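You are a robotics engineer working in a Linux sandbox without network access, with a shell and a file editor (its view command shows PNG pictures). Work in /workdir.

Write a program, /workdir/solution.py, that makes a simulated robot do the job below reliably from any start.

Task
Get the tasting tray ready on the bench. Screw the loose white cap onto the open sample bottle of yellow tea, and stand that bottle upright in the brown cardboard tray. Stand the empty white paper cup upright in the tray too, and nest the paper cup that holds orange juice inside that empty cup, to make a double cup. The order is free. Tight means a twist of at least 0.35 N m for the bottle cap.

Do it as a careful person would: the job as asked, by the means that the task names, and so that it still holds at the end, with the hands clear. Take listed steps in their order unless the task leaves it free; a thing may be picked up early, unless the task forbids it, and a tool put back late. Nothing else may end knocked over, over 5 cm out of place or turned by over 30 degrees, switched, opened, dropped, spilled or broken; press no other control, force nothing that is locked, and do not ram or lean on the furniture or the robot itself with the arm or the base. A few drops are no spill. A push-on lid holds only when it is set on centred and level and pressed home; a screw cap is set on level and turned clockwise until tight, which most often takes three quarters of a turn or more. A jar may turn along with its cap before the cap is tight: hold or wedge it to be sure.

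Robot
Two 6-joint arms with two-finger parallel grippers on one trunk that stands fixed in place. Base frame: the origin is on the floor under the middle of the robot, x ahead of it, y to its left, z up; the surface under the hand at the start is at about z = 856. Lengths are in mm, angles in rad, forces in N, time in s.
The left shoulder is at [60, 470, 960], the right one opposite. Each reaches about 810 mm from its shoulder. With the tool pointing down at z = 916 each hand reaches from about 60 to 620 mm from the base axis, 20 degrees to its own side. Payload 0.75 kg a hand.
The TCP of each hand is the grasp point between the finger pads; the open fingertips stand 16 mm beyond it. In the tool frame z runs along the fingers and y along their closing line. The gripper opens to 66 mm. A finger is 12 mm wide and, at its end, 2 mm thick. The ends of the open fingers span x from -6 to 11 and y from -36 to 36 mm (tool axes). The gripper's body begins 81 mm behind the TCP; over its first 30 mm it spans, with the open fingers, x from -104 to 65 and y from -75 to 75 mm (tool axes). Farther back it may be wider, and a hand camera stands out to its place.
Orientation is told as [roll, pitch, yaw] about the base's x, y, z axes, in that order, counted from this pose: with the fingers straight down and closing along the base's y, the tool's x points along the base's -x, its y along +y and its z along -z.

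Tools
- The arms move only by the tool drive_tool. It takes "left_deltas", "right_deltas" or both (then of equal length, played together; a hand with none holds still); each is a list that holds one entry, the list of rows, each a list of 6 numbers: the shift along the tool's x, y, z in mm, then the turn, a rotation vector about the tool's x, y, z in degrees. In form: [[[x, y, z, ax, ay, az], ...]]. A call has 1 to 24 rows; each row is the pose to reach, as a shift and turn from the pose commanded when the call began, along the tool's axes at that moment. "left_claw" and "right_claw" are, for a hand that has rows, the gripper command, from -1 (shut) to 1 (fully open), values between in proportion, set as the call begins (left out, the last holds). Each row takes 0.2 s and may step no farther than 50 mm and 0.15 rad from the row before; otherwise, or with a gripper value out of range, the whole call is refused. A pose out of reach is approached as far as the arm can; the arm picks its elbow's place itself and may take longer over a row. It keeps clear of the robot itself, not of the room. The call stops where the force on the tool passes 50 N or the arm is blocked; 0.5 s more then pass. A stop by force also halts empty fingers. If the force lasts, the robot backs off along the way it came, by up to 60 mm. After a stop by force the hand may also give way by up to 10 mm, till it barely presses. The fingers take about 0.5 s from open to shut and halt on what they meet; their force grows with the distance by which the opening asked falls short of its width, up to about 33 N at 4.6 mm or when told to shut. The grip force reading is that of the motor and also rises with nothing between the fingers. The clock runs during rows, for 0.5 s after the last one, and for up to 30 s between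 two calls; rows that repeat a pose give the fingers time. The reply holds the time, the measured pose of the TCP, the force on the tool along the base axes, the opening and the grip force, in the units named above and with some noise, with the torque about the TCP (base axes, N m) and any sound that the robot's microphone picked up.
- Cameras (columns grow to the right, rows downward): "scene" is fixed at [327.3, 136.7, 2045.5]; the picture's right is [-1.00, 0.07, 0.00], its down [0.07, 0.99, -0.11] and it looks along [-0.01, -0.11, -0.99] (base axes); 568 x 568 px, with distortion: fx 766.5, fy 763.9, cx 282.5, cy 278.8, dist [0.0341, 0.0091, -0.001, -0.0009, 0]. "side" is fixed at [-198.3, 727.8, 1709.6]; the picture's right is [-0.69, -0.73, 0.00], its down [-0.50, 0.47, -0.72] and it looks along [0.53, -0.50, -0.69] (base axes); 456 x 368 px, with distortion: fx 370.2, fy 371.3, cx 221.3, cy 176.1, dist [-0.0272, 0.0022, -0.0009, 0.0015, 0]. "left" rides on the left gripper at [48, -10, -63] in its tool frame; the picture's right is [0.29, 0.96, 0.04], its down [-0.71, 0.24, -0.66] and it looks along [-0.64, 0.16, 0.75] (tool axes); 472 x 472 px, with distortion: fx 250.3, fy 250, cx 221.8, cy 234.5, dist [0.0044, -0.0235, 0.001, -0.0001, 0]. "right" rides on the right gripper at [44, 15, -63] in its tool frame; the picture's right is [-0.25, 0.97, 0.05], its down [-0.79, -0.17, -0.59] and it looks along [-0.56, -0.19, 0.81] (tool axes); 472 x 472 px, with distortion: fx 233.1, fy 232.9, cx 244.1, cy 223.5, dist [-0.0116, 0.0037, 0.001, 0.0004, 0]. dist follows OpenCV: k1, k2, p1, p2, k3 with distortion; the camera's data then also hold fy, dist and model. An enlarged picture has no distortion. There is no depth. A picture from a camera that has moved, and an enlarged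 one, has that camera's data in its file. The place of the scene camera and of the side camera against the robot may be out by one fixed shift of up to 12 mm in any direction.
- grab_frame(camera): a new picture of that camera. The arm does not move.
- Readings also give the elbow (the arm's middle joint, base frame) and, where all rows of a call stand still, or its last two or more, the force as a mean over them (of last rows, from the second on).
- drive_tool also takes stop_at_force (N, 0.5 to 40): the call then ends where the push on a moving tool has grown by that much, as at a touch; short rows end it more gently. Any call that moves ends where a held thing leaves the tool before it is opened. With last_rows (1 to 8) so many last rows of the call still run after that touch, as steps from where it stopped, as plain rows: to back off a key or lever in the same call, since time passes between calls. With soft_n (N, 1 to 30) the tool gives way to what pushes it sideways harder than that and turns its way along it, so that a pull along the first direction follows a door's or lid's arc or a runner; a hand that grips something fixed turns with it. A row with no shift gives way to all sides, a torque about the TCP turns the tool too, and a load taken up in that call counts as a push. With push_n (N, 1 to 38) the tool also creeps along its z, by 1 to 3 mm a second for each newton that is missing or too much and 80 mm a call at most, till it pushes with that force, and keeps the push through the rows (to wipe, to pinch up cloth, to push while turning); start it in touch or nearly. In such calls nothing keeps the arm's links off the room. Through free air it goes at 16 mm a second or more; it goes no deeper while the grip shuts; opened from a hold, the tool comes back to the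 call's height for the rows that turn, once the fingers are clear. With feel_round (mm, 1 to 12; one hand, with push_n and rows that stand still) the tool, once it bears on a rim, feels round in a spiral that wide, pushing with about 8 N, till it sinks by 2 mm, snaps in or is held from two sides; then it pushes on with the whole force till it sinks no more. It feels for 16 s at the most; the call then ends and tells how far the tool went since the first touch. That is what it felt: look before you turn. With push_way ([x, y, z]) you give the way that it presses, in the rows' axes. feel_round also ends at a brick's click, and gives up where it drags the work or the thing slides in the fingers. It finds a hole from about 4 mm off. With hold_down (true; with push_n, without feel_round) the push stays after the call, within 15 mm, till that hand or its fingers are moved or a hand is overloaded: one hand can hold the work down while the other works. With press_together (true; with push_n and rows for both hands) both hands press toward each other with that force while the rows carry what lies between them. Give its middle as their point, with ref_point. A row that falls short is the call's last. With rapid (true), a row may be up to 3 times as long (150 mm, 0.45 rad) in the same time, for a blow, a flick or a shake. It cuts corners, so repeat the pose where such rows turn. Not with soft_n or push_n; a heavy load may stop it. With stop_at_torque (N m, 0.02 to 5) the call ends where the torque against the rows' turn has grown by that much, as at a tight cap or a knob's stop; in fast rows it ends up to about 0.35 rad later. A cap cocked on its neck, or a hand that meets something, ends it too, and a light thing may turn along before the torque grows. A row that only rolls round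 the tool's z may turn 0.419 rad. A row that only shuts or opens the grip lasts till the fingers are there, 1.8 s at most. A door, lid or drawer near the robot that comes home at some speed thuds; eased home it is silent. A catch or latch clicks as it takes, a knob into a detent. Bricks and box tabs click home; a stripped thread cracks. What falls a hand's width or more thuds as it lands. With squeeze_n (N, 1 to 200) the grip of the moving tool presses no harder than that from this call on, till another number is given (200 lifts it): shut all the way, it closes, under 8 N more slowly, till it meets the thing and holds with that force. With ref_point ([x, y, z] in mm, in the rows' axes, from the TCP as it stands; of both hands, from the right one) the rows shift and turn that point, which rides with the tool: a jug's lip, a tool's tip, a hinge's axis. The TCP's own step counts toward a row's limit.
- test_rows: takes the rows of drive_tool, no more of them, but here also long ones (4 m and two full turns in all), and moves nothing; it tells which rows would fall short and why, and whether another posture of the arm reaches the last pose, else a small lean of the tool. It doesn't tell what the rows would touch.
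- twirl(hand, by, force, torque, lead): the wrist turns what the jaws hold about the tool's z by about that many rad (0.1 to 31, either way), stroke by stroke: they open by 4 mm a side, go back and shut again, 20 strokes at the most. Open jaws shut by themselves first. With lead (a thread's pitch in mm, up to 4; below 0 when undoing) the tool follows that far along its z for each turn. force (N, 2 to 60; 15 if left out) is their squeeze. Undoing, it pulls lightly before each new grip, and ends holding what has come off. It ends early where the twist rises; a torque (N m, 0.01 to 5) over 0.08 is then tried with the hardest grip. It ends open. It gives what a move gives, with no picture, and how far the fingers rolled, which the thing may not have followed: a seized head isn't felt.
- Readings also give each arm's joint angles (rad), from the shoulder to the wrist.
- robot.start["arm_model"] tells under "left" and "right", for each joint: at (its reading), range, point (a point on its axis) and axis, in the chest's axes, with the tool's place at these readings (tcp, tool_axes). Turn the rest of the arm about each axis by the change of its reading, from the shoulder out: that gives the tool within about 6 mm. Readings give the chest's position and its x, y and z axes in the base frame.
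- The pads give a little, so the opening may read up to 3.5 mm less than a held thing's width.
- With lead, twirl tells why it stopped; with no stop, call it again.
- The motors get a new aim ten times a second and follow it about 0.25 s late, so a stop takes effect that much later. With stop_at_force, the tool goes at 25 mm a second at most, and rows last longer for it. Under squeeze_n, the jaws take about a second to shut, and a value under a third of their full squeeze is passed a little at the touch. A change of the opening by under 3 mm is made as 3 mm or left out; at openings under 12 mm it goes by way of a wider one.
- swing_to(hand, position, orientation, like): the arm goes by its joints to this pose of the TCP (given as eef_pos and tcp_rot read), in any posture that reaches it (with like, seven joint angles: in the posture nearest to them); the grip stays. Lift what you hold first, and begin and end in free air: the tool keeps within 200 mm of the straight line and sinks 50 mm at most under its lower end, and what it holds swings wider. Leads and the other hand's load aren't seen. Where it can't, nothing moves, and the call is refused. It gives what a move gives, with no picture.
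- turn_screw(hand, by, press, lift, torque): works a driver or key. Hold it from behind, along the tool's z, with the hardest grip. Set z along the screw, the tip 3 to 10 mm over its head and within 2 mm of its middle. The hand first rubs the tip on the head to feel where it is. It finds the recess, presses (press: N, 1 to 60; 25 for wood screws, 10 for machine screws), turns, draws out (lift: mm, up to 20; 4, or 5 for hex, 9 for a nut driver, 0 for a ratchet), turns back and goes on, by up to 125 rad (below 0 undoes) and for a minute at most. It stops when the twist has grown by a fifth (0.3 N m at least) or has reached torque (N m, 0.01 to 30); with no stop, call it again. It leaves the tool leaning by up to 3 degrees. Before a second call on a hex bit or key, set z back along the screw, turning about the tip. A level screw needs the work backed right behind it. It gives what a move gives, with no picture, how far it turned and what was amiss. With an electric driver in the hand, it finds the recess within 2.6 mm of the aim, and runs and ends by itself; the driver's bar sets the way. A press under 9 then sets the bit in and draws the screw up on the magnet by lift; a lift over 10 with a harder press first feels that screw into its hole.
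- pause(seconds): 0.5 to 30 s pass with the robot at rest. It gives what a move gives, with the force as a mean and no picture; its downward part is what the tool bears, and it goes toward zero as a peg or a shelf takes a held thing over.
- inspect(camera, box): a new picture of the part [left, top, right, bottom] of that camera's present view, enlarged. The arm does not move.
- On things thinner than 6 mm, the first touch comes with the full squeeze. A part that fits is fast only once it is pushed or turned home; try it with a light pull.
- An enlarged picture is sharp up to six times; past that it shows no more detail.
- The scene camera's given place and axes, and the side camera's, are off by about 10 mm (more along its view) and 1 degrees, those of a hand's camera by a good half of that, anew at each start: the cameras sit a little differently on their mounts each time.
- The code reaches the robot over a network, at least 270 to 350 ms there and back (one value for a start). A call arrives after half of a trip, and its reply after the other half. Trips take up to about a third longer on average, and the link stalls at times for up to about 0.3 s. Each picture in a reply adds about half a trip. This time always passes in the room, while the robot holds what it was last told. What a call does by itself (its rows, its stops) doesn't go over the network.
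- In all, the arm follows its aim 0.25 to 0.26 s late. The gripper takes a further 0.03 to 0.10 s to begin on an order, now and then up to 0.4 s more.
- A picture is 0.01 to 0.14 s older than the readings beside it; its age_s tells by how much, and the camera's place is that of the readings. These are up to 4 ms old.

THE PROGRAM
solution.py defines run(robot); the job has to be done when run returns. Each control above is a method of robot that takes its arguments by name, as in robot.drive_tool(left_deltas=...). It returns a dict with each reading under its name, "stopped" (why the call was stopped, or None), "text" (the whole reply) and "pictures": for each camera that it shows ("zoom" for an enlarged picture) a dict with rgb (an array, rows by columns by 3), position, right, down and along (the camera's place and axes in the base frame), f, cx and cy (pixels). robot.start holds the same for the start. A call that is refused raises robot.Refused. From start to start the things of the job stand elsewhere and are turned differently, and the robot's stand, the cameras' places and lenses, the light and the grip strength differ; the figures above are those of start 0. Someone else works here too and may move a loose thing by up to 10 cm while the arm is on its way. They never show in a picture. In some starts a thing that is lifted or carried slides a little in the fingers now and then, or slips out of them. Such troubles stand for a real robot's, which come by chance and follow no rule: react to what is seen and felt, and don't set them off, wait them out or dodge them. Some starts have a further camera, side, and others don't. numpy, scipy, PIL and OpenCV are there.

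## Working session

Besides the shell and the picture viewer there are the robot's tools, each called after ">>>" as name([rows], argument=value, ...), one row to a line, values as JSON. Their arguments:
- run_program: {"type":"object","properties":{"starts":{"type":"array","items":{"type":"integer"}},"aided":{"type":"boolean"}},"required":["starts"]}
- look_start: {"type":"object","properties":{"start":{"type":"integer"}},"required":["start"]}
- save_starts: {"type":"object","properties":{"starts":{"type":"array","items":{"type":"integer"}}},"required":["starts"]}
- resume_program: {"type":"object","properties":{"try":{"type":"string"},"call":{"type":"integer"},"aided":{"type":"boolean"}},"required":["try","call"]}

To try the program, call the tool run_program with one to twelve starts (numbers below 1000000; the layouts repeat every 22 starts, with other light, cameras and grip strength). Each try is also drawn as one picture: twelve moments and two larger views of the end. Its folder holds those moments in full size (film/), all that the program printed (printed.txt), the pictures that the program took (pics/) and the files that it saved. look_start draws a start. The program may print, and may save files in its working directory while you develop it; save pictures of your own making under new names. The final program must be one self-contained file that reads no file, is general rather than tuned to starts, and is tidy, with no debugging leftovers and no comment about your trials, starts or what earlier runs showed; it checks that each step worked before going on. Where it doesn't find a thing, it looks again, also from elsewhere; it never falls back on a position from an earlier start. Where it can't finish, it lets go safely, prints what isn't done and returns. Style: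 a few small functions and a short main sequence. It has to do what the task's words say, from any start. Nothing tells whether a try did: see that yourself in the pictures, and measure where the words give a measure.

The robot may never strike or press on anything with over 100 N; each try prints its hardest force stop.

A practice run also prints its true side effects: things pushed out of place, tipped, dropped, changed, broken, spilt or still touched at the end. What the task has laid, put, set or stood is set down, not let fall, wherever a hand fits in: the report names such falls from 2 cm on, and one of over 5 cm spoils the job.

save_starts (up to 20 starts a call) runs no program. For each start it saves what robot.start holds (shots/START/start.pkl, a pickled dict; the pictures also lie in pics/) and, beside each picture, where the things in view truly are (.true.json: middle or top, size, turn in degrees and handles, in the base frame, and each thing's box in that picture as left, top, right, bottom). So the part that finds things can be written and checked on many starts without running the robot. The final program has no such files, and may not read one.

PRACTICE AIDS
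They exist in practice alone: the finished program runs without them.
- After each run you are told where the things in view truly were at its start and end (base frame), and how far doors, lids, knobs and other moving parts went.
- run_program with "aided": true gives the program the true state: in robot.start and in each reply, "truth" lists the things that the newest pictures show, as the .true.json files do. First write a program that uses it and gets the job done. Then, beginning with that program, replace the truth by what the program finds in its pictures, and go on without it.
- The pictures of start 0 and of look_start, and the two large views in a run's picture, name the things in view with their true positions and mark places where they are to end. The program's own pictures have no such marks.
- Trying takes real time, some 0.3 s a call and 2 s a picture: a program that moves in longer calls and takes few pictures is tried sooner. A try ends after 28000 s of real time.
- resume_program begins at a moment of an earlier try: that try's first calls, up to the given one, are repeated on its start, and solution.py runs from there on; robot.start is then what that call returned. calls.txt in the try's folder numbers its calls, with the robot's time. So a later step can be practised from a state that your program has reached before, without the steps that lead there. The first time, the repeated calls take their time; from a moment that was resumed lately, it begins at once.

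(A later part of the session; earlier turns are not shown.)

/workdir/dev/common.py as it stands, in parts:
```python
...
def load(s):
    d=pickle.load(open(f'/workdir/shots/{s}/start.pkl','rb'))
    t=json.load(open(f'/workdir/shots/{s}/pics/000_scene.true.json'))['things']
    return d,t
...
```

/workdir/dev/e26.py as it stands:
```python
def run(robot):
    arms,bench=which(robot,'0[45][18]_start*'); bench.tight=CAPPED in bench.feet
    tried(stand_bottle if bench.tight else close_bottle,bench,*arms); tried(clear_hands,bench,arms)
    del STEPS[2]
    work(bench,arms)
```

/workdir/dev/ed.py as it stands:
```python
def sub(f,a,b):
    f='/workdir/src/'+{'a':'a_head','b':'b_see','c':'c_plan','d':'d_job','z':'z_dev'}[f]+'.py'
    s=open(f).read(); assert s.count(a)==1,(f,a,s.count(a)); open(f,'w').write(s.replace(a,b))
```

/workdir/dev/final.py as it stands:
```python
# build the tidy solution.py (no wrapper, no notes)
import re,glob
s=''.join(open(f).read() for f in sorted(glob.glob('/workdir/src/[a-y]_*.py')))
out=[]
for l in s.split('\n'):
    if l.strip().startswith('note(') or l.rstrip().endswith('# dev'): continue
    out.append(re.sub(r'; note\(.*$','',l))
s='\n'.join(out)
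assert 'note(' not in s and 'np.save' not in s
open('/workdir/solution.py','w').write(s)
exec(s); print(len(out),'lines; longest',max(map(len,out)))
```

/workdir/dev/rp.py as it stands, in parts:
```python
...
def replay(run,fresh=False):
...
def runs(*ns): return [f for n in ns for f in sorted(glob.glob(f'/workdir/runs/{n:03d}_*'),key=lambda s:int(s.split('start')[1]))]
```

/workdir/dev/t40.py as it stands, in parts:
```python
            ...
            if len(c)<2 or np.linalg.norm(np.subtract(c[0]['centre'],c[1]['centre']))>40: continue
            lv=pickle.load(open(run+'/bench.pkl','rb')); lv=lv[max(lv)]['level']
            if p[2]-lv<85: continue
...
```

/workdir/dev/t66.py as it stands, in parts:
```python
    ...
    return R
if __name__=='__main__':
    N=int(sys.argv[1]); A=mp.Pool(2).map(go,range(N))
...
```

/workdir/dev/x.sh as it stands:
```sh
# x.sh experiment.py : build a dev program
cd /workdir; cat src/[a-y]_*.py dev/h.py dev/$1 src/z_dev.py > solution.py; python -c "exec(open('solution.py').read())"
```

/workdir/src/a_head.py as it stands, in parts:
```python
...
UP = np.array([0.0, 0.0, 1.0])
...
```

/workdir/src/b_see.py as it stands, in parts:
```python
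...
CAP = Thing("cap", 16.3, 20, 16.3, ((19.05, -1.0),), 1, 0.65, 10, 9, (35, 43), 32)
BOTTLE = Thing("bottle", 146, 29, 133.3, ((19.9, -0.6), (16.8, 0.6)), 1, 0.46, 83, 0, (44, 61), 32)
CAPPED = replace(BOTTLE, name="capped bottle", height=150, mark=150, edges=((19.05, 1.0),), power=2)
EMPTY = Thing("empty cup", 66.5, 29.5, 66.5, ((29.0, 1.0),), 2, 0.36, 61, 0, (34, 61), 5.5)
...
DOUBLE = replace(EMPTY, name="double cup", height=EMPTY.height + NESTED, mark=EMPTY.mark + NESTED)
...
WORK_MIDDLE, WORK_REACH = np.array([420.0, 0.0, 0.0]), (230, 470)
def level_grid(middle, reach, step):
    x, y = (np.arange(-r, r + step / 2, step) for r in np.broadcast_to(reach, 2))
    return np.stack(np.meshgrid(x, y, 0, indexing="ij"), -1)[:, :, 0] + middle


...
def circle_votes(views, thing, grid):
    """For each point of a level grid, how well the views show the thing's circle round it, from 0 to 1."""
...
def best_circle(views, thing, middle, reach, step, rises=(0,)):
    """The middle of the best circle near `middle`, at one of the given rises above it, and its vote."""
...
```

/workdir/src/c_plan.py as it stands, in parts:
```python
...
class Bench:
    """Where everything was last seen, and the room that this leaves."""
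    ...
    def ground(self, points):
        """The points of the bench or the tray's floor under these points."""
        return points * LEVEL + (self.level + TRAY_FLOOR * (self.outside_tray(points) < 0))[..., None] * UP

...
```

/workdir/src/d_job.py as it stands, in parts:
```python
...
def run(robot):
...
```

```bash
cd /workdir/dev; cat > t67.py <<'E'
from rp import *
import multiprocessing as mp
def go(run):
    L,arms,V=replay(run); B=pickle.load(open(run+'/bench.pkl','rb')); d=dict(B[sorted(B)[1]]); b=Bench(); feet=d.pop('feet'); b.__dict__.update(d); o=[]
    for views,things in ((V[:22],(BOTTLE,EMPTY,CAP,CAPPED)),(V[-22:],(CAPPED,DOUBLE,CAP,BOTTLE))):
      for thing in things:
        grid = b.ground(level_grid(WORK_MIDDLE, np.add(WORK_REACH, thing.radius + 3), 1.25)) + thing.mark * UP
        votes = circle_votes(views, thing, grid) * (np.abs(grid - WORK_MIDDLE)[..., :2] <= WORK_REACH).all(2); r=[]
        for _ in range(3 if thing in(EMPTY,) else 2):
            peak = grid[np.unravel_index(votes.argmax(), votes.shape)]; votes[np.linalg.norm(grid - peak, axis=2) < 30] = 0
            r.append('%2.0f'%(100*best_circle(views, thing, peak, 3, 0.5)[1]))
        o.append('/'.join(r))
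    return run[-3:]+' '+'  '.join(o)
if __name__=='__main__':
    print('    bottle cups cap capped(open) | capped double cap(none) bottle(capped)')
    for l in mp.Pool(2).imap(go,runs(51,58)): print(l)
E
time python t67.py
```

```text
    bottle cups cap capped(open) | capped double cap(none) bottle(capped)
112 75/18  58/51/11  95/25  25/23  85/19  45/15  24/18  15/14
113 75/15  69/61/16  96/25  15/23  63/25  60/19  25/25  22/17
114 77/13  62/64/19  95/23  22/14  82/21  65/18  23/24  12/30
115 92/19  67/69/14  97/33  21/22  70/31  63/28  31/22  29/30
116 78/12  74/69/13  85/30  21/20  66/12  71/34  19/32   9/11
117 76/12  73/71/23  88/21  22/19  86/28  66/29  17/21  16/24
118 66/21  75/70/18  97/25  24/20  87/34  62/29  23/24  14/23
119 85/17  73/67/12  97/22  22/18  62/17  58/20  22/17  26/18
120 69/17  69/71/15  96/23  19/16  67/28  60/22  23/16  19/14
121 59/17  66/61/14  86/25  23/18  57/13  47/17  24/17  20/17
122 84/24  67/63/17  98/31  19/20  77/21  15/24  23/23  34/19
123 75/25  58/44/14  97/21  43/26  78/16  60/17  25/21  32/16
125 77/23  68/68/20  96/25  21/19  19/14  50/ 9  20/21  13/12
134 78/13  62/53/13  96/15  23/22  84/19  47/22  19/19  17/12
135 78/13  69/63/17  96/20  23/17  62/19  64/25  26/19  30/11
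136 75/19  70/63/14  95/25  22/22  79/20  62/16  25/22  36/12
137 85/18  70/69/14  95/31  22/16  67/22  63/19  27/21  14/33
138 74/13  66/64/20  90/30  21/11  61/18  64/25  33/30  19/11
139 80/18  71/70/17  89/22  19/16  82/13  54/26  27/20  18/13
140 69/13  63/65/13  97/37  19/18  79/23  56/25  36/27  15/12
141 75/13  66/65/13  93/16  16/19  69/14  22/ 7  18/19  12/16
142 59/14  67/66/14  81/28  18/16  62/18  55/16  21/18  15/15
143 62/ 9  63/60/12  86/21  22/18  68/26  49/23  24/23  21/13
146 50/16  73/71/ 9  89/33  19/12  79/15  72/26  30/15  15/ 9
real	2m41.938s
user	5m12.639s
sys	0m8.129s
```

```bash
cd /workdir/dev; python - <<'E'
from ed import sub
sub('b','1, 0.65, 10, 9','1, 0.55, 10, 9')
sub('b','1, 0.46, 83','1, 0.38, 83')
sub('b','power=2)','power=2, sure=0.48)')
sub('b','2, 0.36, 61','2, 0.34, 61')
E
for d in ../runs/05[48]_* ../runs/06[345]_*; do echo -n "${d##*start}: "; grep -E "^   # 8[0-9][0-9]\." $d/trace.txt | sed -E 's/^[^]]*\]//; s/\.[0-9]*//g; s/  */ /g; s/ 8[0-9][0-9] ?\]//; s/[][]//g' | tr '\n' '|' | sed 's/  */ /g' | cut -c1-130; echo; done | grep .
```

```text
124:  430 -96 74 103| 430 -96 74 103|
125:  472 -26 101 71| 471 -26 101 71| 472 -27 101 72| 472 -27 101 73 | 471 -27 101 72| 472 -27 101 72| 472 -26 101 72 | 471 -24 100 70|
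126:  522 37 110 74| 522 36 109 74|
127:  466 12 78 111| 466 13 77 111| 466 13 78 111|
128:  416 -75 78 104| 416 -74 78 104|
129:  456 -124 83 102| 457 -122 81 102| 456 -124 79 100|
130:  453 -6 107 70| 452 -7 107 70| 453 -8 108 69|
131:  449 88 73 103| 449 88 72 103|
132:  464 32 84 116| 463 33 83 115| 463 33 81 116|
133:  457 48 110 82| 456 48 108 81|
144:  425 19 107 76| 424 19 107 76|
145:  470 117 79 102| 469 117 79 101|
125:  472 -26 101 71| 481 -64 98 73| 480 -67 75 100| 482 -65 73 98| 481 -65 98 75| 485 -72 75 101| 482 -74 73 101| 484 -71 71 100|
134:  465 -29 102 73| 465 -30 102 73|
135:  453 43 103 81 | 453 45 102 79|
136:  441 62 118 76| 441 64 118 74|
137:  417 28 75 103| 416 28 76 102|
138:  430 -49 107 78| 430 -49 107 78|
139:  487 -37 80 101 | 487 -38 79 102 | 487 -36 79 100|
140:  442 -57 104 72| 442 -57 104 72|
141:  490 -45 107 77| 492 -48 108 77| 493 -49 108 76| 493 -48 108 77 | 492 -47 108 77|
142:  437 -5 108 80| 437 -5 108 78|
143:  435 -11 70 106| 434 -11 69 106|
146:  431 -95 76 103| 430 -96 75 104|
125:  472 -27 101 72| 472 -25 101 70|
102:  429 -99 76 103| 430 -98 74 103|
101:  473 120 99 76| 475 120 76 97| 473 120 76 99| 474 120 76 98| 471 120 76 101| 473 120 76 99| 474 120 76 98| 475 120 76 97| 472 120 
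```

```bash
cd /workdir; sh dev/x.sh e26.py
```

```text
(no output)
```

>>> resume_program(try="041_start101", call=96, aided=true)

```text
start 101: the program ran to its end; ended at 594 s after 259 calls; force stops 0; side effects: none; picture: runs/066_start101/film.png
truly, at the start (base frame, mm): tea sample bottle middle [461.0, 296.0, 937.0], turned -61.0 degrees; delivery tray top [460.0, 118.0, 868.0], turned 0.0 degrees; paper tasting cup middle [361.0, -103.0, 897.0], turned -177.0 degrees; paper tasting cup middle [332.0, -19.0, 897.0], turned -159.0 degrees; bottle cap middle [351.0, 245.0, 872.0], turned -126.0 degrees; cardboard delivery tray middle [460.0, 118.0, 893.0], turned 0.0 degrees; sponge middle [580.0, -335.0, 880.0]; stationery drawer middle [389.0, 246.0, 737.0], slid to 0.0 (shut 0.0, open 330.0)
truly, at the end (base frame, mm): tea sample bottle middle [487.0, 149.0, 941.0], turned -84.0 degrees; delivery tray top [460.0, 118.0, 868.0], turned 0.0 degrees; paper tasting cup middle [405.0, 83.0, 901.0], turned 166.0 degrees; paper tasting cup middle [405.0, 83.0, 927.0], turned -129.0 degrees; bottle cap middle [487.0, 149.0, 1010.0], turned 73.0 degrees; sponge middle [580.0, -335.0, 880.0]; cardboard delivery tray middle [460.0, 118.0, 893.0], turned 0.0 degrees; stationery drawer middle [389.0, 246.0, 737.0], slid to 0.0 (shut 0.0, open 330.0)
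truly, parts that move: stationery drawer slides from 0 (shut) to 330 (open) mm: 0 at the start, 0 to 0 on the way, 0 at the end; spares drawer slides from 0 (shut) to 330 (open) mm: 0 at the start, 0 to 0 on the way, 0 at the end; kitchen scale tare button slides from 0 (shut) to 2 (open) mm: -0 at the start, -0 to -0 on the way, -0 at the end; tag drawer slides from 0 (shut) to 330 (open) mm: 0 at the start, 0 to 0 on the way, 0 at the end; print button slides from 0 (shut) to 3 (open) mm: -0 at the start, -0 to -0 on the way, -0 at the end; sticker roll lid turns from 0 (shut) to 105 (open) degrees: -0 at the start, -0 to -0 on the way, -0 at the end; power button slides from 0 (shut) to 3 (open) mm: -0 at the start, -0 to -0 on the way, -0 at the end
setback: the left hand was held up (stopped in row 7 (left hand): the held thing left the tool; the commanded pose is now the measured one)
```

```bash
cd /workdir; python dev/sum.py 66 | sed 's/; the commanded pose is now the measured one//g' | cut -c1-1200; grep -E "meeting|# plan" runs/066_*/trace.txt
```

```text
066_start101 |1 pick bottle v0.5@4 |22 lower |29 pick cap |45 steady bottle |57 seat_cap cap^8@59 v0.52@61 v0.52@64 stop24 |75 screw_down stop22 t0.51 t0.77 t0.67 t0.59 t0.78 t0.65 t1.02 |97 leave_bottle |102 look_around |135 pick capped bottle !!151:stopped in row 7 (left hand): the held thing left the tool **151 the left hand was held up (stopped in row 7 (left hand): the held thing left the tool)** |156 look_around |189 pick capped bottle |212 lower |226 look_around
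   # meeting [320. 130. 864.] 1.2
   # plan bottle [(np.float64(0.2), 15)]
   # plan capped bottle [(np.float64(0.3), 20)]
   # plan capped bottle [(np.float64(0.3), 20)]
```

```bash
cd /workdir && python dev/final.py && wc -l solution.py && sed -n 1,330p solution.py
```

```text
984 lines; longest 127
983 solution.py
"""Get the tasting tray ready: cap the sample bottle, stand it in the tray, and double the cups there.

The hands first look around and calibrate their joints and cameras from those pictures.
All places below are in that calibrated frame, in mm.
"""
from dataclasses import dataclass, replace
from itertools import combinations, product

import cv2
import numpy as np
from scipy.optimize import least_squares
from scipy.spatial.transform import Rotation

UP = np.array([0.0, 0.0, 1.0])
LEVEL = 1 - UP
STILL = [[0] * 6]
FINGERS_DOWN = np.diag([-1.0, 1.0, -1.0])
JOINTS = [0, 1, 3, 4, 5, 6]  # the readings that belong to real joints
ARM_LENGTH, HAND_LENGTH = 606.0, 200.0  # shoulder to wrist, wrist to TCP
ROUGH_BENCH = 860.0
# Likely size of an arm's errors: joint zeros (deg), camera shift (mm), camera turn (deg).
ERROR_SIZE = np.array([1, .4, .5, 2.5, 1.5, 2, 6, 4, 6, .35, .35, .01])
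# Where the left hand looks around (the right one mirrors it): x, y, height, lean, tilt, yaw.
SURVEY = [(290, 340, 290, 0, 0, -20), (390, 340, 250, 10, 20, 15), (450, 260, 230, 0, 0, -55),
          (440, 160, 230, -10, 25, -25), (350, 140, 260, 0, 5, 0), (290, 150, 220, 15, 40, -15),
          (270, 240, 230, -10, 15, 25), (350, 270, 230, 0, 45, -45), (340, 230, 270, 10, -10, -35),
          (300, 320, 220, -15, 15, -70), (260, 370, 260, 0, 30, -25)]


class Unfinished(Exception):
    """A step could not be done."""


class Slid(Unfinished):
    """The load has moved in the fingers."""


def require(condition, trouble, kind=Unfinished):
    if not condition:
        raise kind(trouble)


def excess(value, limit, scale):
    return (np.maximum(value - limit, 0) / scale) ** 2


def unit(v):
    return v / np.linalg.norm(v, axis=-1, keepdims=True)


def turn(degrees):
    return Rotation.from_rotvec(degrees, degrees=True).as_matrix()


def attitude(lean, tilt, yaw):
    """Tool axes for fingers that point `tilt` degrees from straight down, towards `yaw`."""
    return Rotation.from_euler("xyz", [lean, -tilt, yaw], degrees=True).as_matrix() @ FINGERS_DOWN


class View:
    """A picture of a hand camera, with the camera's place and axes."""

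    def __init__(self, arm, picture):
        self.arm, self.rgb, self.joints = arm, picture["rgb"], arm.joint_lines()
        self.lens = np.array([[picture["f"], 0, picture["cx"]],
                              [0, picture.get("fy", picture["f"]), picture["cy"]], [0, 0, 1]])
        self.dist = np.array(picture.get("dist", np.zeros(5)), float)
        self.read = (np.array(picture["position"]), np.array([picture[k] for k in ("right", "down", "along")]).T)
        self.tool_axes = arm.reading()[1]
        self.correct(arm.errors)

    def correct(self, errors):
        place = self.read[0] + self.tool_axes @ errors[6:9]
        axes = turn(self.tool_axes @ errors[9:]) @ self.read[1]
        self.place, self.axes = corrected(place, axes, self.joints, errors)

    def rays(self, pixels):
        flat = cv2.undistortPoints(pixels.reshape(-1, 1, 2), self.lens, self.dist)[:, 0]
        return unit(np.c_[flat, np.ones(len(flat))])

    def pixels(self, points):
        q = ((points - self.place) @ self.axes).astype(np.float32)
        depth = np.maximum(q[..., 2], 1e-3)
        x, y = np.clip(q[..., 0] / depth, -9, 9), np.clip(q[..., 1] / depth, -9, 9)
        k1, k2, p1, p2, k3 = self.dist.tolist()
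        r = np.minimum(x * x + y * y, 2.0)
        gain = 1 + r * (k1 + r * (k2 + r * k3)) + 2 * (p1 * y + p2 * x)
        flat = np.stack([x * gain + p2 * r, y * gain + p1 * r], -1)
        return flat * np.float32(self.lens.diagonal()[:2]) + np.float32(self.lens[:2, 2])


def corrected(place, axes, joints, errors):
    """Where a pose on the hand truly is, given the errors of the joints' zeros."""
    spins = turn(joints[1] * errors[:6, None])
    for point, spin in zip(joints[0][::-1], spins[::-1]):
        place, axes = spin @ (place - point) + point, spin @ axes
    return place, axes


class Arm:
    """One arm, moved by its calibrated pose. Both arms share the newest readings."""

    def __init__(self, robot, side, readings):
        self.robot, self.side, self.readings = robot, side, readings
        self.model = robot.start["arm_model"][side]
        self.shoulder = self.joint_lines()[0][1]
        self.sign = np.sign(self.shoulder[1])
        self.errors = np.zeros(len(ERROR_SIZE))
        self.pull = np.zeros(6)  # where each motor stands in its joint's play, from -1 to 1
        self.load, self.taken_with = None, None  # what the hand carries, and the tool axes that it was taken with
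        self.sag, self.label = 0, None  # how much lower than meant it was gripped, and how it last looked

    def __getitem__(self, name):
        return np.array(self.readings[f"{self.side}_{name}"])

    def reading(self):
        return self["eef_pos"], Rotation.from_euler("xyz", self["tcp_rot"]).as_matrix() @ FINGERS_DOWN

    def pose(self):
        return corrected(*self.reading(), self.joint_lines(), self.errors)

    def joint_lines(self):
        """A point on each joint's axis, and that axis, from the shoulder out."""
        spin, shift, points, axes = np.eye(3), np.array(self.readings["chest position"]), [], []
        for j in JOINTS:
            points.append(spin @ self.model["point"][j] + shift)
            axes.append(unit(spin @ self.model["axis"][j]))
            more = turn(axes[-1] * np.degrees(self["joint angles"][j] - self.model["at"][j]))
            spin, shift = more @ spin, more @ (shift - points[-1]) + points[-1]
        return np.array(points), np.array(axes)

    def facing(self, place, tilt, swivel=0):
        """Tool axes for fingers that point `tilt` degrees from straight down, `swivel` degrees off the arm's line."""
        out = place - self.shoulder
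        return attitude(0, tilt, np.degrees(np.arctan2(out[1], out[0])) + swivel)

    def strain(self, place, axes, bend=1):
        """Above 0 where a pose stretches the arm far, or doesn't bend the wrist down (1) or up (-1)."""
        out = place - HAND_LENGTH * axes[:, 2] - self.shoulder
        stretch = np.linalg.norm(out)
        dip = np.arccos(min(stretch / ARM_LENGTH, 1)) - np.arcsin(out[2] / stretch)
        under_forearm = -np.cos(dip) * UP - np.sin(dip) * unit(out * LEVEL)
        return excess(stretch, 545, 12) + excess(0.25, bend * under_forearm @ axes[:, 2], 0.06)

    def call(self, tool, **args):
        try:
            reply = getattr(self.robot, tool)(**args)
        except self.robot.Refused as refusal:
            raise Unfinished(f"the {self.side} arm refused a move ({refusal})") from refusal
        self.readings.update(reply)
        return reply

    def effects(self):
        """How each joint shifts (mm) and turns (deg) the tool, per rad."""
        points, lines = self.joint_lines()
        return np.c_[np.cross(lines, self["eef_pos"] - points), np.degrees(lines)].T

    def in_joints(self, step):
        return np.linalg.lstsq(self.effects(), step, rcond=0.003)[0]

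    def play(self):
        """Half of the turn that each joint has to be told before it reverses. The shoulder's grows with the reach."""
        reach = np.linalg.norm((self.joint_lines()[0][4] - self.shoulder) * LEVEL)
        return np.array([4.5, 13 + 0.053 * reach, 15.5, 3, 8.5, 4]) / 2000

    def step_to(self, place, axes, start=None):
        here, now = start or self.pose()
        return np.r_[place - here, Rotation.from_matrix(axes @ now.T).as_rotvec(degrees=True)]

    def spare_shoulder(self, step):
        """The nearest step in which the shoulder, which sticks most, stays still. The wrist leans instead."""
        effects, weights = np.delete(self.effects(), 1, 1), np.repeat([1, 0.3], 3)
        return effects @ np.linalg.lstsq(effects * weights[:, None], step * weights, rcond=0.01)[0]

    def rows(self, step, pace):
        """Rows that take up the joints' play and ease along a straight step, at about `pace` mm a row."""
        count = int(np.ceil(max(np.linalg.norm(step[:3]) / pace, np.linalg.norm(step[3:]) / 5.5, 2)))
        along = np.arange(1, min(count, 24) + 1)[:, None] / min(count, 24)
        turns = self.in_joints(step)
        take_up = self.effects() @ ((np.sign(turns) - self.pull) * self.play() * (np.abs(turns) > 0.001))
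        steps = take_up + step * along ** 2 * (3 - 2 * along) * min(1, 24 / count)
        return (steps.reshape(-1, 3) @ self.reading()[1]).reshape(-1, 6)

    def drive(self, rows, claw=None, **options):
        options[f"{self.side}_deltas"] = [np.asarray(rows, float).tolist()]
        if claw is not None:
            options[f"{self.side}_claw"] = float(claw)
        before, (here, axes) = self["joint angles"], self.reading()
        shift, spin = np.reshape(rows[-1], (2, 3)) @ axes.T
        reply = self.call("drive_tool", **options)
        told = np.sign(self.in_joints(np.r_[shift, spin]))
        followed = told * (self["joint angles"] - before)[JOINTS] > 0.004
        short = self.in_joints(self.step_to(here + shift, turn(spin) @ axes, self.reading()))
        self.pull = np.where(followed, told, np.clip(self.pull + short / self.play(), -1, 1))
        return reply

    def follow(self, rows):
        stopped = self.drive(rows)["stopped"]
        require(not stopped, f"the {self.side} hand was held up ({stopped})")

    def move(self, place, axes, pace=25):
        for _ in range(4):
            step = self.step_to(place, axes)
            rows = self.rows(step if abs(self.in_joints(step)[1]) > 0.008 else self.spare_shoulder(step), pace)
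            self.follow(rows)
            if len(rows) < 24:
                break
        require(np.linalg.norm(self.pose()[0] - place) < 45, f"the {self.side} hand could not reach its goal")

    def nudge(self, place, axes, slack=(0.8, 0.8, 1.5)):
        """Take up what the soft joints have left of a move."""
        for _ in range(6):
            step = self.step_to(place, axes)
            if (np.abs(step[:3]) < slack).all() or self.has_landed():
                break
            step[np.abs(step) < np.r_[np.multiply(slack, 0.5), 1, 1, 1]] = 0
            self.follow(self.rows(self.spare_shoulder(step), 3))

    def approach(self, place, axes, stops, way=-UP, slack=(0.8, 0.8, 1.5)):
        """Ease the last stretch along `way`, getting back on the line at `stops` mm before the end."""
        for short in stops:
            if not self.has_landed():
                self.move(place - short * way, axes, 6)
                self.nudge(place - way * ((place - self.pose()[0]) @ way), axes, (1.5, 1.5, 3))
        if not self.has_landed():
            self.move(place, axes, 3)
            self.nudge(place, axes, slack)

    def lift(self, height):
        place, axes = self.pose()
        self.move(place + height * UP, axes, 8)

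    def roll(self, to, pace=23, **options):
        """Turn the hand about its own axis till the last joint reads `to` degrees; less is clockwise."""
        by = np.degrees(self["joint angles"][-1]) - to
        count = min(24, int(abs(by) / pace) + 1)
        return self.drive(np.linspace(0, [0, 0, 0, 0, 0, by], count + 1)[1:], **options)

    def swing(self, place, axes):
        """Go by the joints, for ways on which the wrist passes through straight."""
        like = self["joint angles"] * [1, 1, 1, 1, 0, 0, 0]
        angles = Rotation.from_matrix(axes @ FINGERS_DOWN).as_euler("xyz")
        self.call("swing_to", hand=self.side, position=place.tolist(), orientation=angles.tolist(), like=like.tolist())

    def holds(self, thing):
        slack = thing in BOTTLES and self["grip_force"] < 4
        return thing.widths[0] < self["grip_width"] < thing.widths[1] and not slack

    def has_landed(self):
        """Whether the load bears on something. It does so early where it has slid in the fingers."""
        return self.load and (self["force"][2] > 16 or self["grip_force"] > 1.2 * self.load.squeeze)

    def check_grip(self, thing):
        require(self.holds(thing), f"the {thing.name} is not in the {self.side} hand")

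    def grip(self, thing):
        self.drive(STILL * 4, -1, squeeze_n=thing.squeeze)
        self.check_grip(thing)

    def release(self):
        """Open the hand. Where something halts the fingers, rise a little and try again."""
        for _ in range(3):
            self.drive(STILL, 1)
            if self["grip_width"] > 62:
                self.load = None
                return
            self.lift(5)
        raise Unfinished(f"the {self.side} hand did not open")

    def look(self):
        return View(self, self.robot.grab_frame(camera=self.side)["pictures"][self.side])


def survey(arms, outward=0):
    """Look at the bench from many poses with both hands."""
    views = []
    for x, y, height, lean, tilt, yaw in SURVEY:
        rows = [arm.rows(arm.step_to(np.array([x, (y + outward) * arm.sign, ROUGH_BENCH + height]),
                                     attitude(lean * arm.sign, tilt, yaw * arm.sign)), 28) for arm in arms]
        count = min(24, max(map(len, rows)) + 1)
        arms[0].call("drive_tool", **{f"{arm.side}_deltas": [np.pad(r, ((0, count - len(r)), (0, 0)), "edge").tolist()]
                                      for arm, r in zip(arms, rows)})
        views += [arm.look() for arm in arms]
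    return views


def match_features(views):
    """For each feature seen in two views: the views' numbers, its number in the first, and both rays in camera axes."""
    sift = cv2.SIFT_create(1500, contrastThreshold=0.02, enable_precise_upscale=True)
    spots, looks, pairs, rays = [], [], [], []
    for view in views:
        keys, codes = sift.detectAndCompute(cv2.cvtColor(view.rgb, cv2.COLOR_RGB2GRAY), None)
        spots.append(np.array([key.pt for key in keys]))
        looks.append(np.sqrt(codes / codes.sum(1, keepdims=True)))
    for i, j in combinations(range(len(views)), 2):
        unlike = 1 - looks[i] @ looks[j].T
        best, two = unlike.argmin(1), np.partition(unlike, 1, axis=1)
        good = (unlike.argmin(0)[best] == np.arange(len(best))) & (two[:, 0] < 0.6 * two[:, 1])
        good &= np.linalg.norm(spots[i] - spots[j][best], axis=1) > 4  # the fingers never move in the picture
        if good.any():
            pairs += [(i, j, feature) for feature in np.flatnonzero(good)]
            rays.append(np.stack([views[i].rays(spots[i][good]), views[j].rays(spots[j][best[good]])], 1))
    return np.array(pairs), np.vstack(rays)


def calibrate(arms, views):
    """Find the errors of both arms that make all rays to the same feature meet. Returns how many matches agree."""
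    pairs, rays = match_features(views)

    def misses(guess, pooled):
        for arm, errors in zip(arms, guess.reshape(2, -1)):
            arm.errors = errors * ERROR_SIZE
        for view in views:
            view.correct(view.arm.errors)
        places = np.array([view.place for view in views])
        first, second = np.einsum("nkij,nkj->kni", np.array([view.axes for view in views])[pairs[:, :2]], rays)
        base = places[pairs[:, 0]] - places[pairs[:, 1]]
        apart, sweep = np.cross(second, first), np.cross(base, second)
        group = pairs[:, 2] * len(views) + pairs[:, 0] if pooled else np.arange(len(pairs))
        nearness = np.bincount(group, (apart * sweep).sum(1))[group] / np.bincount(group, (sweep ** 2).sum(1))[group]
        return unit(first + np.clip(nearness, 0, 0.01)[:, None] * base) - second

    def costs(guess, scale, pooled):
        miss = misses(guess, pooled) / scale
        size = (miss ** 2).sum(1, keepdims=True) + 1e-12
        return np.r_[(miss * np.sqrt(np.log1p(size) / size)).ravel(), guess]

    guess = np.zeros(2 * len(ERROR_SIZE))
    for scale, pooled in ((0.05, False), (0.012, False), (0.003, False), (0.005, True), (0.002, True)):
        near = np.linalg.norm(misses(guess, pooled), axis=1) < 5 * scale
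```

```bash
cd /workdir && sed -n 330,660p solution.py
```

```text
        near = np.linalg.norm(misses(guess, pooled), axis=1) < 5 * scale
        pairs, rays = pairs[near], rays[near]
        guess = least_squares(costs, guess, args=(scale, pooled), max_nfev=8).x
    return np.sum(np.linalg.norm(misses(guess, True), axis=1) < 0.003)


@dataclass(frozen=True)
class Thing:
    """A round thing. It is seen by a level circle `mark` above its foot."""
    name: str
    height: float
    radius: float
    mark: float
    edges: tuple  # (radius, weight); where `power` is 1, a weight above 0 means brighter outside
    power: int
    sure: float  # the least vote for its circle
    hold: float  # the height at which it is gripped
    ahead: float  # how far beyond the TCP the fingers grip it
    widths: tuple  # the least and the greatest opening of a hand that holds it
    squeeze: float


TRAY_FLOOR, TRAY_RIM, NESTED = 4.5, 56.0, 25.0
CAP = Thing("cap", 16.3, 20, 16.3, ((19.05, -1.0),), 1, 0.55, 10, 9, (35, 43), 32)
BOTTLE = Thing("bottle", 146, 29, 133.3, ((19.9, -0.6), (16.8, 0.6)), 1, 0.38, 83, 0, (44, 61), 32)
CAPPED = replace(BOTTLE, name="capped bottle", height=150, mark=150, edges=((19.05, 1.0),), power=2, sure=0.48)
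EMPTY = Thing("empty cup", 66.5, 29.5, 66.5, ((29.0, 1.0),), 2, 0.34, 61, 0, (34, 61), 5.5)
JUICE = replace(EMPTY, name="juice cup", hold=64)  # the fingertips must end well over the outer cup's rim
DOUBLE = replace(EMPTY, name="double cup", height=EMPTY.height + NESTED, mark=EMPTY.mark + NESTED)
BOTTLES = {BOTTLE, CAPPED}
WORK_MIDDLE, WORK_REACH = np.array([420.0, 0.0, 0.0]), (230, 470)


def level_grid(middle, reach, step):
    x, y = (np.arange(-r, r + step / 2, step) for r in np.broadcast_to(reach, 2))
    return np.stack(np.meshgrid(x, y, 0, indexing="ij"), -1)[:, :, 0] + middle


def flatten(view, grid):
    """The view's colours at the grid's points, the bench's grey being 1, and where they can be seen."""
    bright = view.rgb[::4, ::4].reshape(-1, 3)
    grey = np.median(bright[bright.min(1) > 0.6 * np.percentile(bright.min(1), 80)], axis=0)
    colours = cv2.remap(view.rgb.astype(np.float32), view.pixels(grid), None, cv2.INTER_CUBIC) / np.float32(grey)
    clear = cv2.erode(((view.rgb / grey).max(2) > 0.42).astype(np.uint8), np.ones((5, 5)), borderValue=0)
    return colours, cv2.remap(clear, view.pixels(grid), None, cv2.INTER_NEAREST).astype(np.float32)


def edge_field(view, grid):
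    """The ways in which the whiteness rises, as complex numbers of a length up to 1, and where they can be seen."""
    colours, seen = flatten(view, grid)
    dx, dy = np.gradient(cv2.GaussianBlur(colours.min(2), (0, 0), 0.8))
    slope = (dx + 1j * dy) * seen
    grain = 2.5 * np.median(np.abs(slope[seen > 0])) if seen.any() else 1
    return slope / np.hypot(np.abs(slope), grain + 1e-4), seen


def circle_votes(views, thing, grid):
    """For each point of a level grid, how well the views show the thing's circle round it, from 0 to 1."""
    step = grid[1, 0, 0] - grid[0, 0, 0]
    out = level_grid(0, step * np.ceil((thing.edges[0][0] + 4) / step), step) @ [1, 1j, 0]
    bands = [np.exp(-0.5 * ((np.abs(out) - radius) / max(0.6 * step, 0.5)) ** 2) for radius, _ in thing.edges]
    pattern = sum(w * band / band.sum() for band, (_, w) in zip(bands, thing.edges)) * np.exp(1j * thing.power * np.angle(out))
    fields, sight = 0, 0
    for view in views:
        field, seen = edge_field(view, grid)
        ray = view.place - grid
        weight = np.float32(np.clip(ray[..., 2] / np.linalg.norm(ray, axis=2) ** 2 * 300, 0, 1) ** 2)
        fields, sight = fields + weight * field ** thing.power, sight + weight * seen

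    def gather(image, kernel):
        return cv2.filter2D(np.float32(image), -1, np.float32(kernel), borderType=cv2.BORDER_CONSTANT)

    votes = gather(fields.real, pattern.real) + gather(fields.imag, pattern.imag)
    return votes / np.maximum(gather(sight, bands[0] / bands[0].sum()), 0.6 + 0.012 * len(views))


def best_circle(views, thing, middle, reach, step, rises=(0,)):
    """The middle of the best circle near `middle`, at one of the given rises above it, and its vote."""
    found = []
    for rise in rises:
        grid = level_grid(middle + rise * UP, np.add(reach, thing.edges[0][0] + 3), step)
        votes = circle_votes(views, thing, grid)
        votes[(np.abs(grid - middle)[..., :2] > reach).any(2)] = -1
        found.append((grid[np.unravel_index(votes.argmax(), votes.shape)], votes.max()))
    return max(found, key=lambda item: item[1])


def holds_juice(views, rim):
    """Whether the views into a cup show orange."""
    orange, sight = 0, 1e-6
    for view in views:
        colours, seen = flatten(view, level_grid(rim - 12 * UP, 14, 2))
        weight = seen * unit(view.place - rim)[2] ** 4
        orange += (weight * (colours[..., 2] < 0.5 * colours[..., 0])).sum()
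        sight += weight.sum()
    return orange / sight > 0.15


def find(bench, views, thing, middle, reach, sure):
    """The foot of the thing, if it stands within `reach` of `middle`."""
    grid = bench.ground(level_grid(middle, np.add(reach, thing.radius + 3), 1.25)) + thing.mark * UP
    votes = circle_votes(views, thing, grid) * (np.abs(grid - middle)[..., :2] <= reach).all(2)
    for other in set(bench.feet) & BOTTLES - {thing}:  # the bottle's body is as round as a cup's rim
        votes[np.linalg.norm((grid - bench.feet[other]) * LEVEL, axis=2) < 30] = 0
    for _ in range(3):
        peak = grid[np.unravel_index(votes.argmax(), votes.shape)]
        votes[np.linalg.norm(grid - peak, axis=2) < 30] = 0
        mark, vote = best_circle(views, thing, peak, 3, 0.5)
        if vote > sure and (thing is BOTTLE or holds_juice(views, mark) == (thing in (JUICE, DOUBLE))):
            return mark - thing.mark * UP
        if votes.max() < sure / 2:
            break
    return None


def label_strip(arm):
    """The side of the held bottle that faces the hand's camera, unrolled."""
    view, place = arm.look(), arm.pose()[0]
    side = turn(np.arange(-50, 51, 2)[:, None] * UP) @ unit((view.place - place) * LEVEL) * BOTTLE.radius
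    pixels = view.pixels(place + side + np.arange(-48, 12)[:, None, None] * UP)
    return cv2.blur(cv2.remap(view.rgb, pixels, None, cv2.INTER_LINEAR), (9, 3))


def check_load(arm):
    """Make sure that the load is still in the hand, and that a bottle has not slid since the last check."""
    arm.check_grip(arm.load)
    if arm.load in BOTTLES:
        before, arm.label = arm.label, label_strip(arm)
        if before is not None:
            alike = cv2.matchTemplate(arm.label, before[5:-5, 10:-10], cv2.TM_CCOEFF_NORMED).max()
            require(alike > 0.85, f"the {arm.load.name} slid in the fingers", Slid)


def brownness(views, grid):
    """For each point on the bench, how brown most views show it, both there and at rim height above it."""
    browns = [np.zeros(grid.shape[:2])] * 2
    for view in views:
        colours, seen = map(np.array, zip(*(flatten(view, grid + rise * UP) for rise in (2, TRAY_RIM - 2))))
        red, green, blue = np.moveaxis(colours, -1, 0)
        brown = np.minimum(red - blue, 2.5 * (red - green)) / np.maximum(red, 0.1)
        browns.append(np.where(seen.all(0), brown.min(0), np.nan))
    return np.nanmedian(browns, axis=0)


def find_tray(views, level):
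    """The tray's middle, its two level axes and its half sizes along them."""
    grid = level_grid(WORK_MIDDLE + level * UP, (320, 420), 2)
    brown = brownness(views, grid)
    mask = cv2.morphologyEx(np.uint8(brown > 0.5 * np.percentile(brown, 98)), cv2.MORPH_OPEN, np.ones((5, 5)))
    _, pieces, figures, middles = cv2.connectedComponentsWithStats(mask)  # what stands in the tray cuts it up
    areas = np.r_[0, figures[1:, cv2.CC_STAT_AREA]]
    belongs = (areas > 450) & (np.linalg.norm(middles - middles[areas.argmax()], axis=1) < 100)
    require(belongs.any(), "the tray was not found")
    middle, size, yaw = cv2.minAreaRect(np.float32(grid[belongs[pieces], :2]))
    require(110 < min(size) and max(size) < 290, "the tray was not found")
    return np.r_[middle, level], turn(yaw * UP)[:, :2], np.divide(size, 2)


def find_front(views, level):
    """The bench's front edge, as the slope and offset of x over y."""
    grid = level_grid(np.array([290, 50, level]), (170, 300), 2)
    fields, seen = map(np.array, zip(*(edge_field(view, grid) for view in views)))
    strength = (fields ** 2).real.sum(0) / (seen.sum(0) + 2)
    x, y = grid[:, 0, 0], grid[0, :, 1]

    def vote(line):
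        rows = np.searchsorted(x, np.polyval(line, y)).clip(0, len(x) - 1)
        return np.percentile(strength[rows, np.arange(len(y))], 35)

    return max(product(np.arange(-0.25, 0.25, 0.006), x), key=vote)


# The open hand in slices across the tool's z: z, least x, greatest x, half width along y.
HAND_SLICES = [(16, -6, 6, 39), (-10, -11, 11, 46), (-35, -17, 17, 53), (-60, -21, 21, 58), (-60, 20, 58, 28),
               (-75, 20, 70, 28), (-81, -18, 18, 77), (-100, -104, 0, 28), (-140, -104, 30, 30), (-200, -30, 30, 35)]
HAND = np.array([(x, y, z) for z, low, high, half in HAND_SLICES
                 for x in np.linspace(low, high, 4) for y in np.linspace(-half, half, 7)])
SWIVELS = np.arange(-90, 91, 15)
STEADY_HEIGHT, STEADY_TILT, STEADY_RUN = 90.0, 83.0, 65.0  # how the right hand comes to the bottle's body


class Feet(dict):
    def __missing__(self, thing):
        raise Unfinished(f"the {thing.name} was not found")


class Bench:
    """Where everything was last seen, and the room that this leaves."""

    def __init__(self):
        self.level, self.front, self.tray, self.feet, self.tight = ROUGH_BENCH, None, None, Feet(), False
        self.fallen = set()  # what has slipped out of a hand, and has to be set down properly yet

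    def outside_tray(self, points):
        middle, axes, half = self.tray
        beyond = np.abs((points - middle) @ axes) - half
        return np.linalg.norm(np.maximum(beyond, 0), axis=-1) + np.minimum(beyond.max(-1), 0)

    def ground(self, points):
        """The points of the bench or the tray's floor under these points."""
        return points * LEVEL + (self.level + TRAY_FLOOR * (self.outside_tray(points) < 0))[..., None] * UP

    def in_tray(self, thing):
        return thing in set(self.feet) - self.fallen and self.outside_tray(self.feet[thing]) < 0

    def gap(self, points, *but):
        """How far the points keep from the tray's walls and from the things, `but` for some."""
        gaps = [np.maximum(np.abs(self.outside_tray(points)) - 3, points[..., 2] - self.level - TRAY_RIM - 5)]
        for thing, foot in self.feet.items():
            if thing not in but:
                off = points - foot
                gaps.append(np.maximum(np.hypot(off[..., 0], off[..., 1]) - thing.radius, off[..., 2] - thing.height))
        return np.min(gaps)

    def trouble(self, arm, place, axes, *but, bend=1):
        return arm.strain(place, axes, bend) + excess(14, self.gap(place + HAND @ axes.T, *but), 4)

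    def free_spots(self, thing):
        """Places on the bench, in front of the left arm, where the thing has room to stand."""
        spots = level_grid(np.array([360, 150, self.level]), (140, 230), 10).reshape(-1, 3)
        room = np.minimum(spots[:, 0] - np.polyval(self.front, spots[:, 1]) - 8, self.outside_tray(spots))
        spots = [spot for spot in spots[room > thing.radius + 18] if self.gap(spot, thing, CAP) > thing.radius + 15]
        require(spots, f"there is no room for the {thing.name}")
        return spots


def grip_place(thing, foot, axes):
    return foot + thing.hold * UP - thing.ahead * axes[:, 2]


def plan_way(bench, arm, place, axes):
    """The poses at the corners of the lowest way across with room for hand and load. The open bottle may go round."""
    (here, now), load = arm.pose(), arm.load
    parts = np.linspace(0, 1, 17)[:, None]
    frames = now @ turn(parts * Rotation.from_matrix(now.T @ axes).as_rotvec(degrees=True))
    body = HAND @ frames.transpose(0, 2, 1)
    if load:
        rim = turn(np.arange(0, 360, 30)[:, None] * UP) @ [load.radius, 0, -load.hold - load.ahead]
        body = np.concatenate([body, np.tile(rim, (len(parts), 1, 1))], 1)
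    bows = sorted(np.arange(-4, 5) / 10, key=abs) if load is BOTTLE else [0]
    for level, bow in product(min(here[2], place[2]) + np.arange(0, 220, 5), bows):
        start, end = (np.r_[point[:2], max(point[2], level)] for point in (here, place))
        way = start + parts * (end - start) + bow * np.minimum(2 - np.abs(4 * parts - 2), 1) * np.cross(end - start, UP)
        if bench.gap(way[:, None] + body - 10 * UP, load) > 14:
            break
    return [(way[i], frames[i]) for i in ((0, 4, 12, 16) if bow else (0, 16))]


def best_swivel(bench, arm, thing, foot, tilt, lift, *but):
    """The least trouble of gripping a thing at `foot` and lifting it, and the tool axes for that."""
    def trouble(swivel):
        axes = arm.facing(foot, tilt, swivel)
        place = grip_place(thing, foot, axes)
        return bench.trouble(arm, place, axes, thing, *but) + arm.strain(place + lift * UP, axes) + abs(swivel) / 90

    swivel = min(SWIVELS, key=trouble)
    return trouble(swivel), arm.facing(foot, tilt, swivel)


def plan_carry(bench, arm, thing, goal, lift, *but):
    """Tool axes for taking a thing and for setting it down, with one tilt, so that it stays upright."""
    plans = []
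    for tilt in range(0, 51, 5):
        (first, take), (second, leave) = (best_swivel(bench, arm, thing, foot, tilt, lift, *skip)
                                          for foot, skip in ((bench.feet[thing], ()), (goal, but)))
        plans.append((first + second + abs(tilt - 15) / 30, take, leave, tilt))
    return min(plans, key=lambda plan: plan[0])[1:3]


def plan_tray(bench, left, right):
    """Places in the tray for the cups and for the bottle: apart, and each as near its arm as may be."""
    spots = level_grid(bench.tray[0] + TRAY_FLOOR * UP, 90, 4).reshape(-1, 3)
    cups, bottles = (np.array([bench.feet[thing] for thing in things if bench.in_tray(thing)] or
                              spots[bench.outside_tray(spots) < -margin])
                     for things, margin in (((EMPTY, DOUBLE), 48), ((CAPPED,), 45)))
    far = [np.linalg.norm((places - arm.shoulder) * LEVEL, axis=1) for places, arm in ((cups, right), (bottles, left))]
    crowded = excess(105, np.linalg.norm(cups[:, None] - bottles, axis=2), 0.5)
    cost = excess(far[0], 520, 30)[:, None] + excess(far[1], 520, 30) + crowded
    i, j = np.unravel_index(cost.argmin(), cost.shape)
    return cups[i], bottles[j]


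def plan_steady(bench, right, foot):
    """The least trouble of sliding the right hand round a bottle at `foot`, and the tool axes for that."""
    def trouble(axes):
        return max(bench.trouble(right, foot + STEADY_HEIGHT * UP - back * axes[:, 2], axes, BOTTLE, CAPPED, CAP, bend=-1)
                   for back in (0, STEADY_RUN / 2, STEADY_RUN))

    choices = [(trouble(axes) + abs(swivel) / 40, axes)
               for swivel in (0, -15, -30) for axes in [right.facing(foot, STEADY_TILT, swivel)]]
    return min(choices, key=lambda choice: choice[0])


def plan_meeting(bench, left, right, bottle):
    """A place for the bottle where the right hand can hold it and the left one can turn its cap."""
    def trouble(spot):
        above = left.strain(spot + 200 * UP, FINGERS_DOWN)
        cap_in_way = CAP in bench.feet and np.linalg.norm(spot - bench.feet[CAP]) < 110
        way = np.linalg.norm(spot - bench.feet[bottle])
        hides_cap = bottle is BOTTLE and CAP not in bench.feet and way < 60
        return plan_steady(bench, right, spot)[0] + above + 0.7 * cap_in_way + 5 * hides_cap + way / 300 + 0.5 * (way > 0)

    spot = min(bench.free_spots(bottle) + [bench.feet[bottle]], key=trouble)
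    return spot


def plan_aside(bench, left, meeting):
    """A place for the cap, out of the bottle's way and easy to reach from straight above."""
    def trouble(spot):
        near = min(np.linalg.norm(spot - meeting), np.linalg.norm(spot - bench.feet[BOTTLE]) + 30)
        way = np.linalg.norm(spot - bench.feet[CAP])
        return (left.strain(spot + 200 * UP, FINGERS_DOWN) + excess(135, near, 10) +
                excess(70, bench.outside_tray(spot), 10) + way / 300)

    return min(bench.free_spots(CAP), key=trouble)


def measure_bench(bench, arms, views):
    """Calibrate the arms, and find the bench's height, by the cap that lies on it, and its front edge."""
    matches = calibrate(arms, views)
    require(matches > 300, "the pictures did not fit together")
    top = best_circle(views, CAP, WORK_MIDDLE + (ROUGH_BENCH + CAP.mark) * UP, WORK_REACH, 2, (-12, -4, 4, 12))[0]
    top, vote = best_circle(views[::2], CAP, top, 8, 0.5, np.arange(-7, 7.1, 0.5))
    require(vote > CAP.sure, "the cap was not found")
    bench.level = top[2] - CAP.mark
    bench.front = find_front(views, bench.level)


def look_around(bench, arms, outward):
    """Find the tray and the things anew."""
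    def spot(thing):
```

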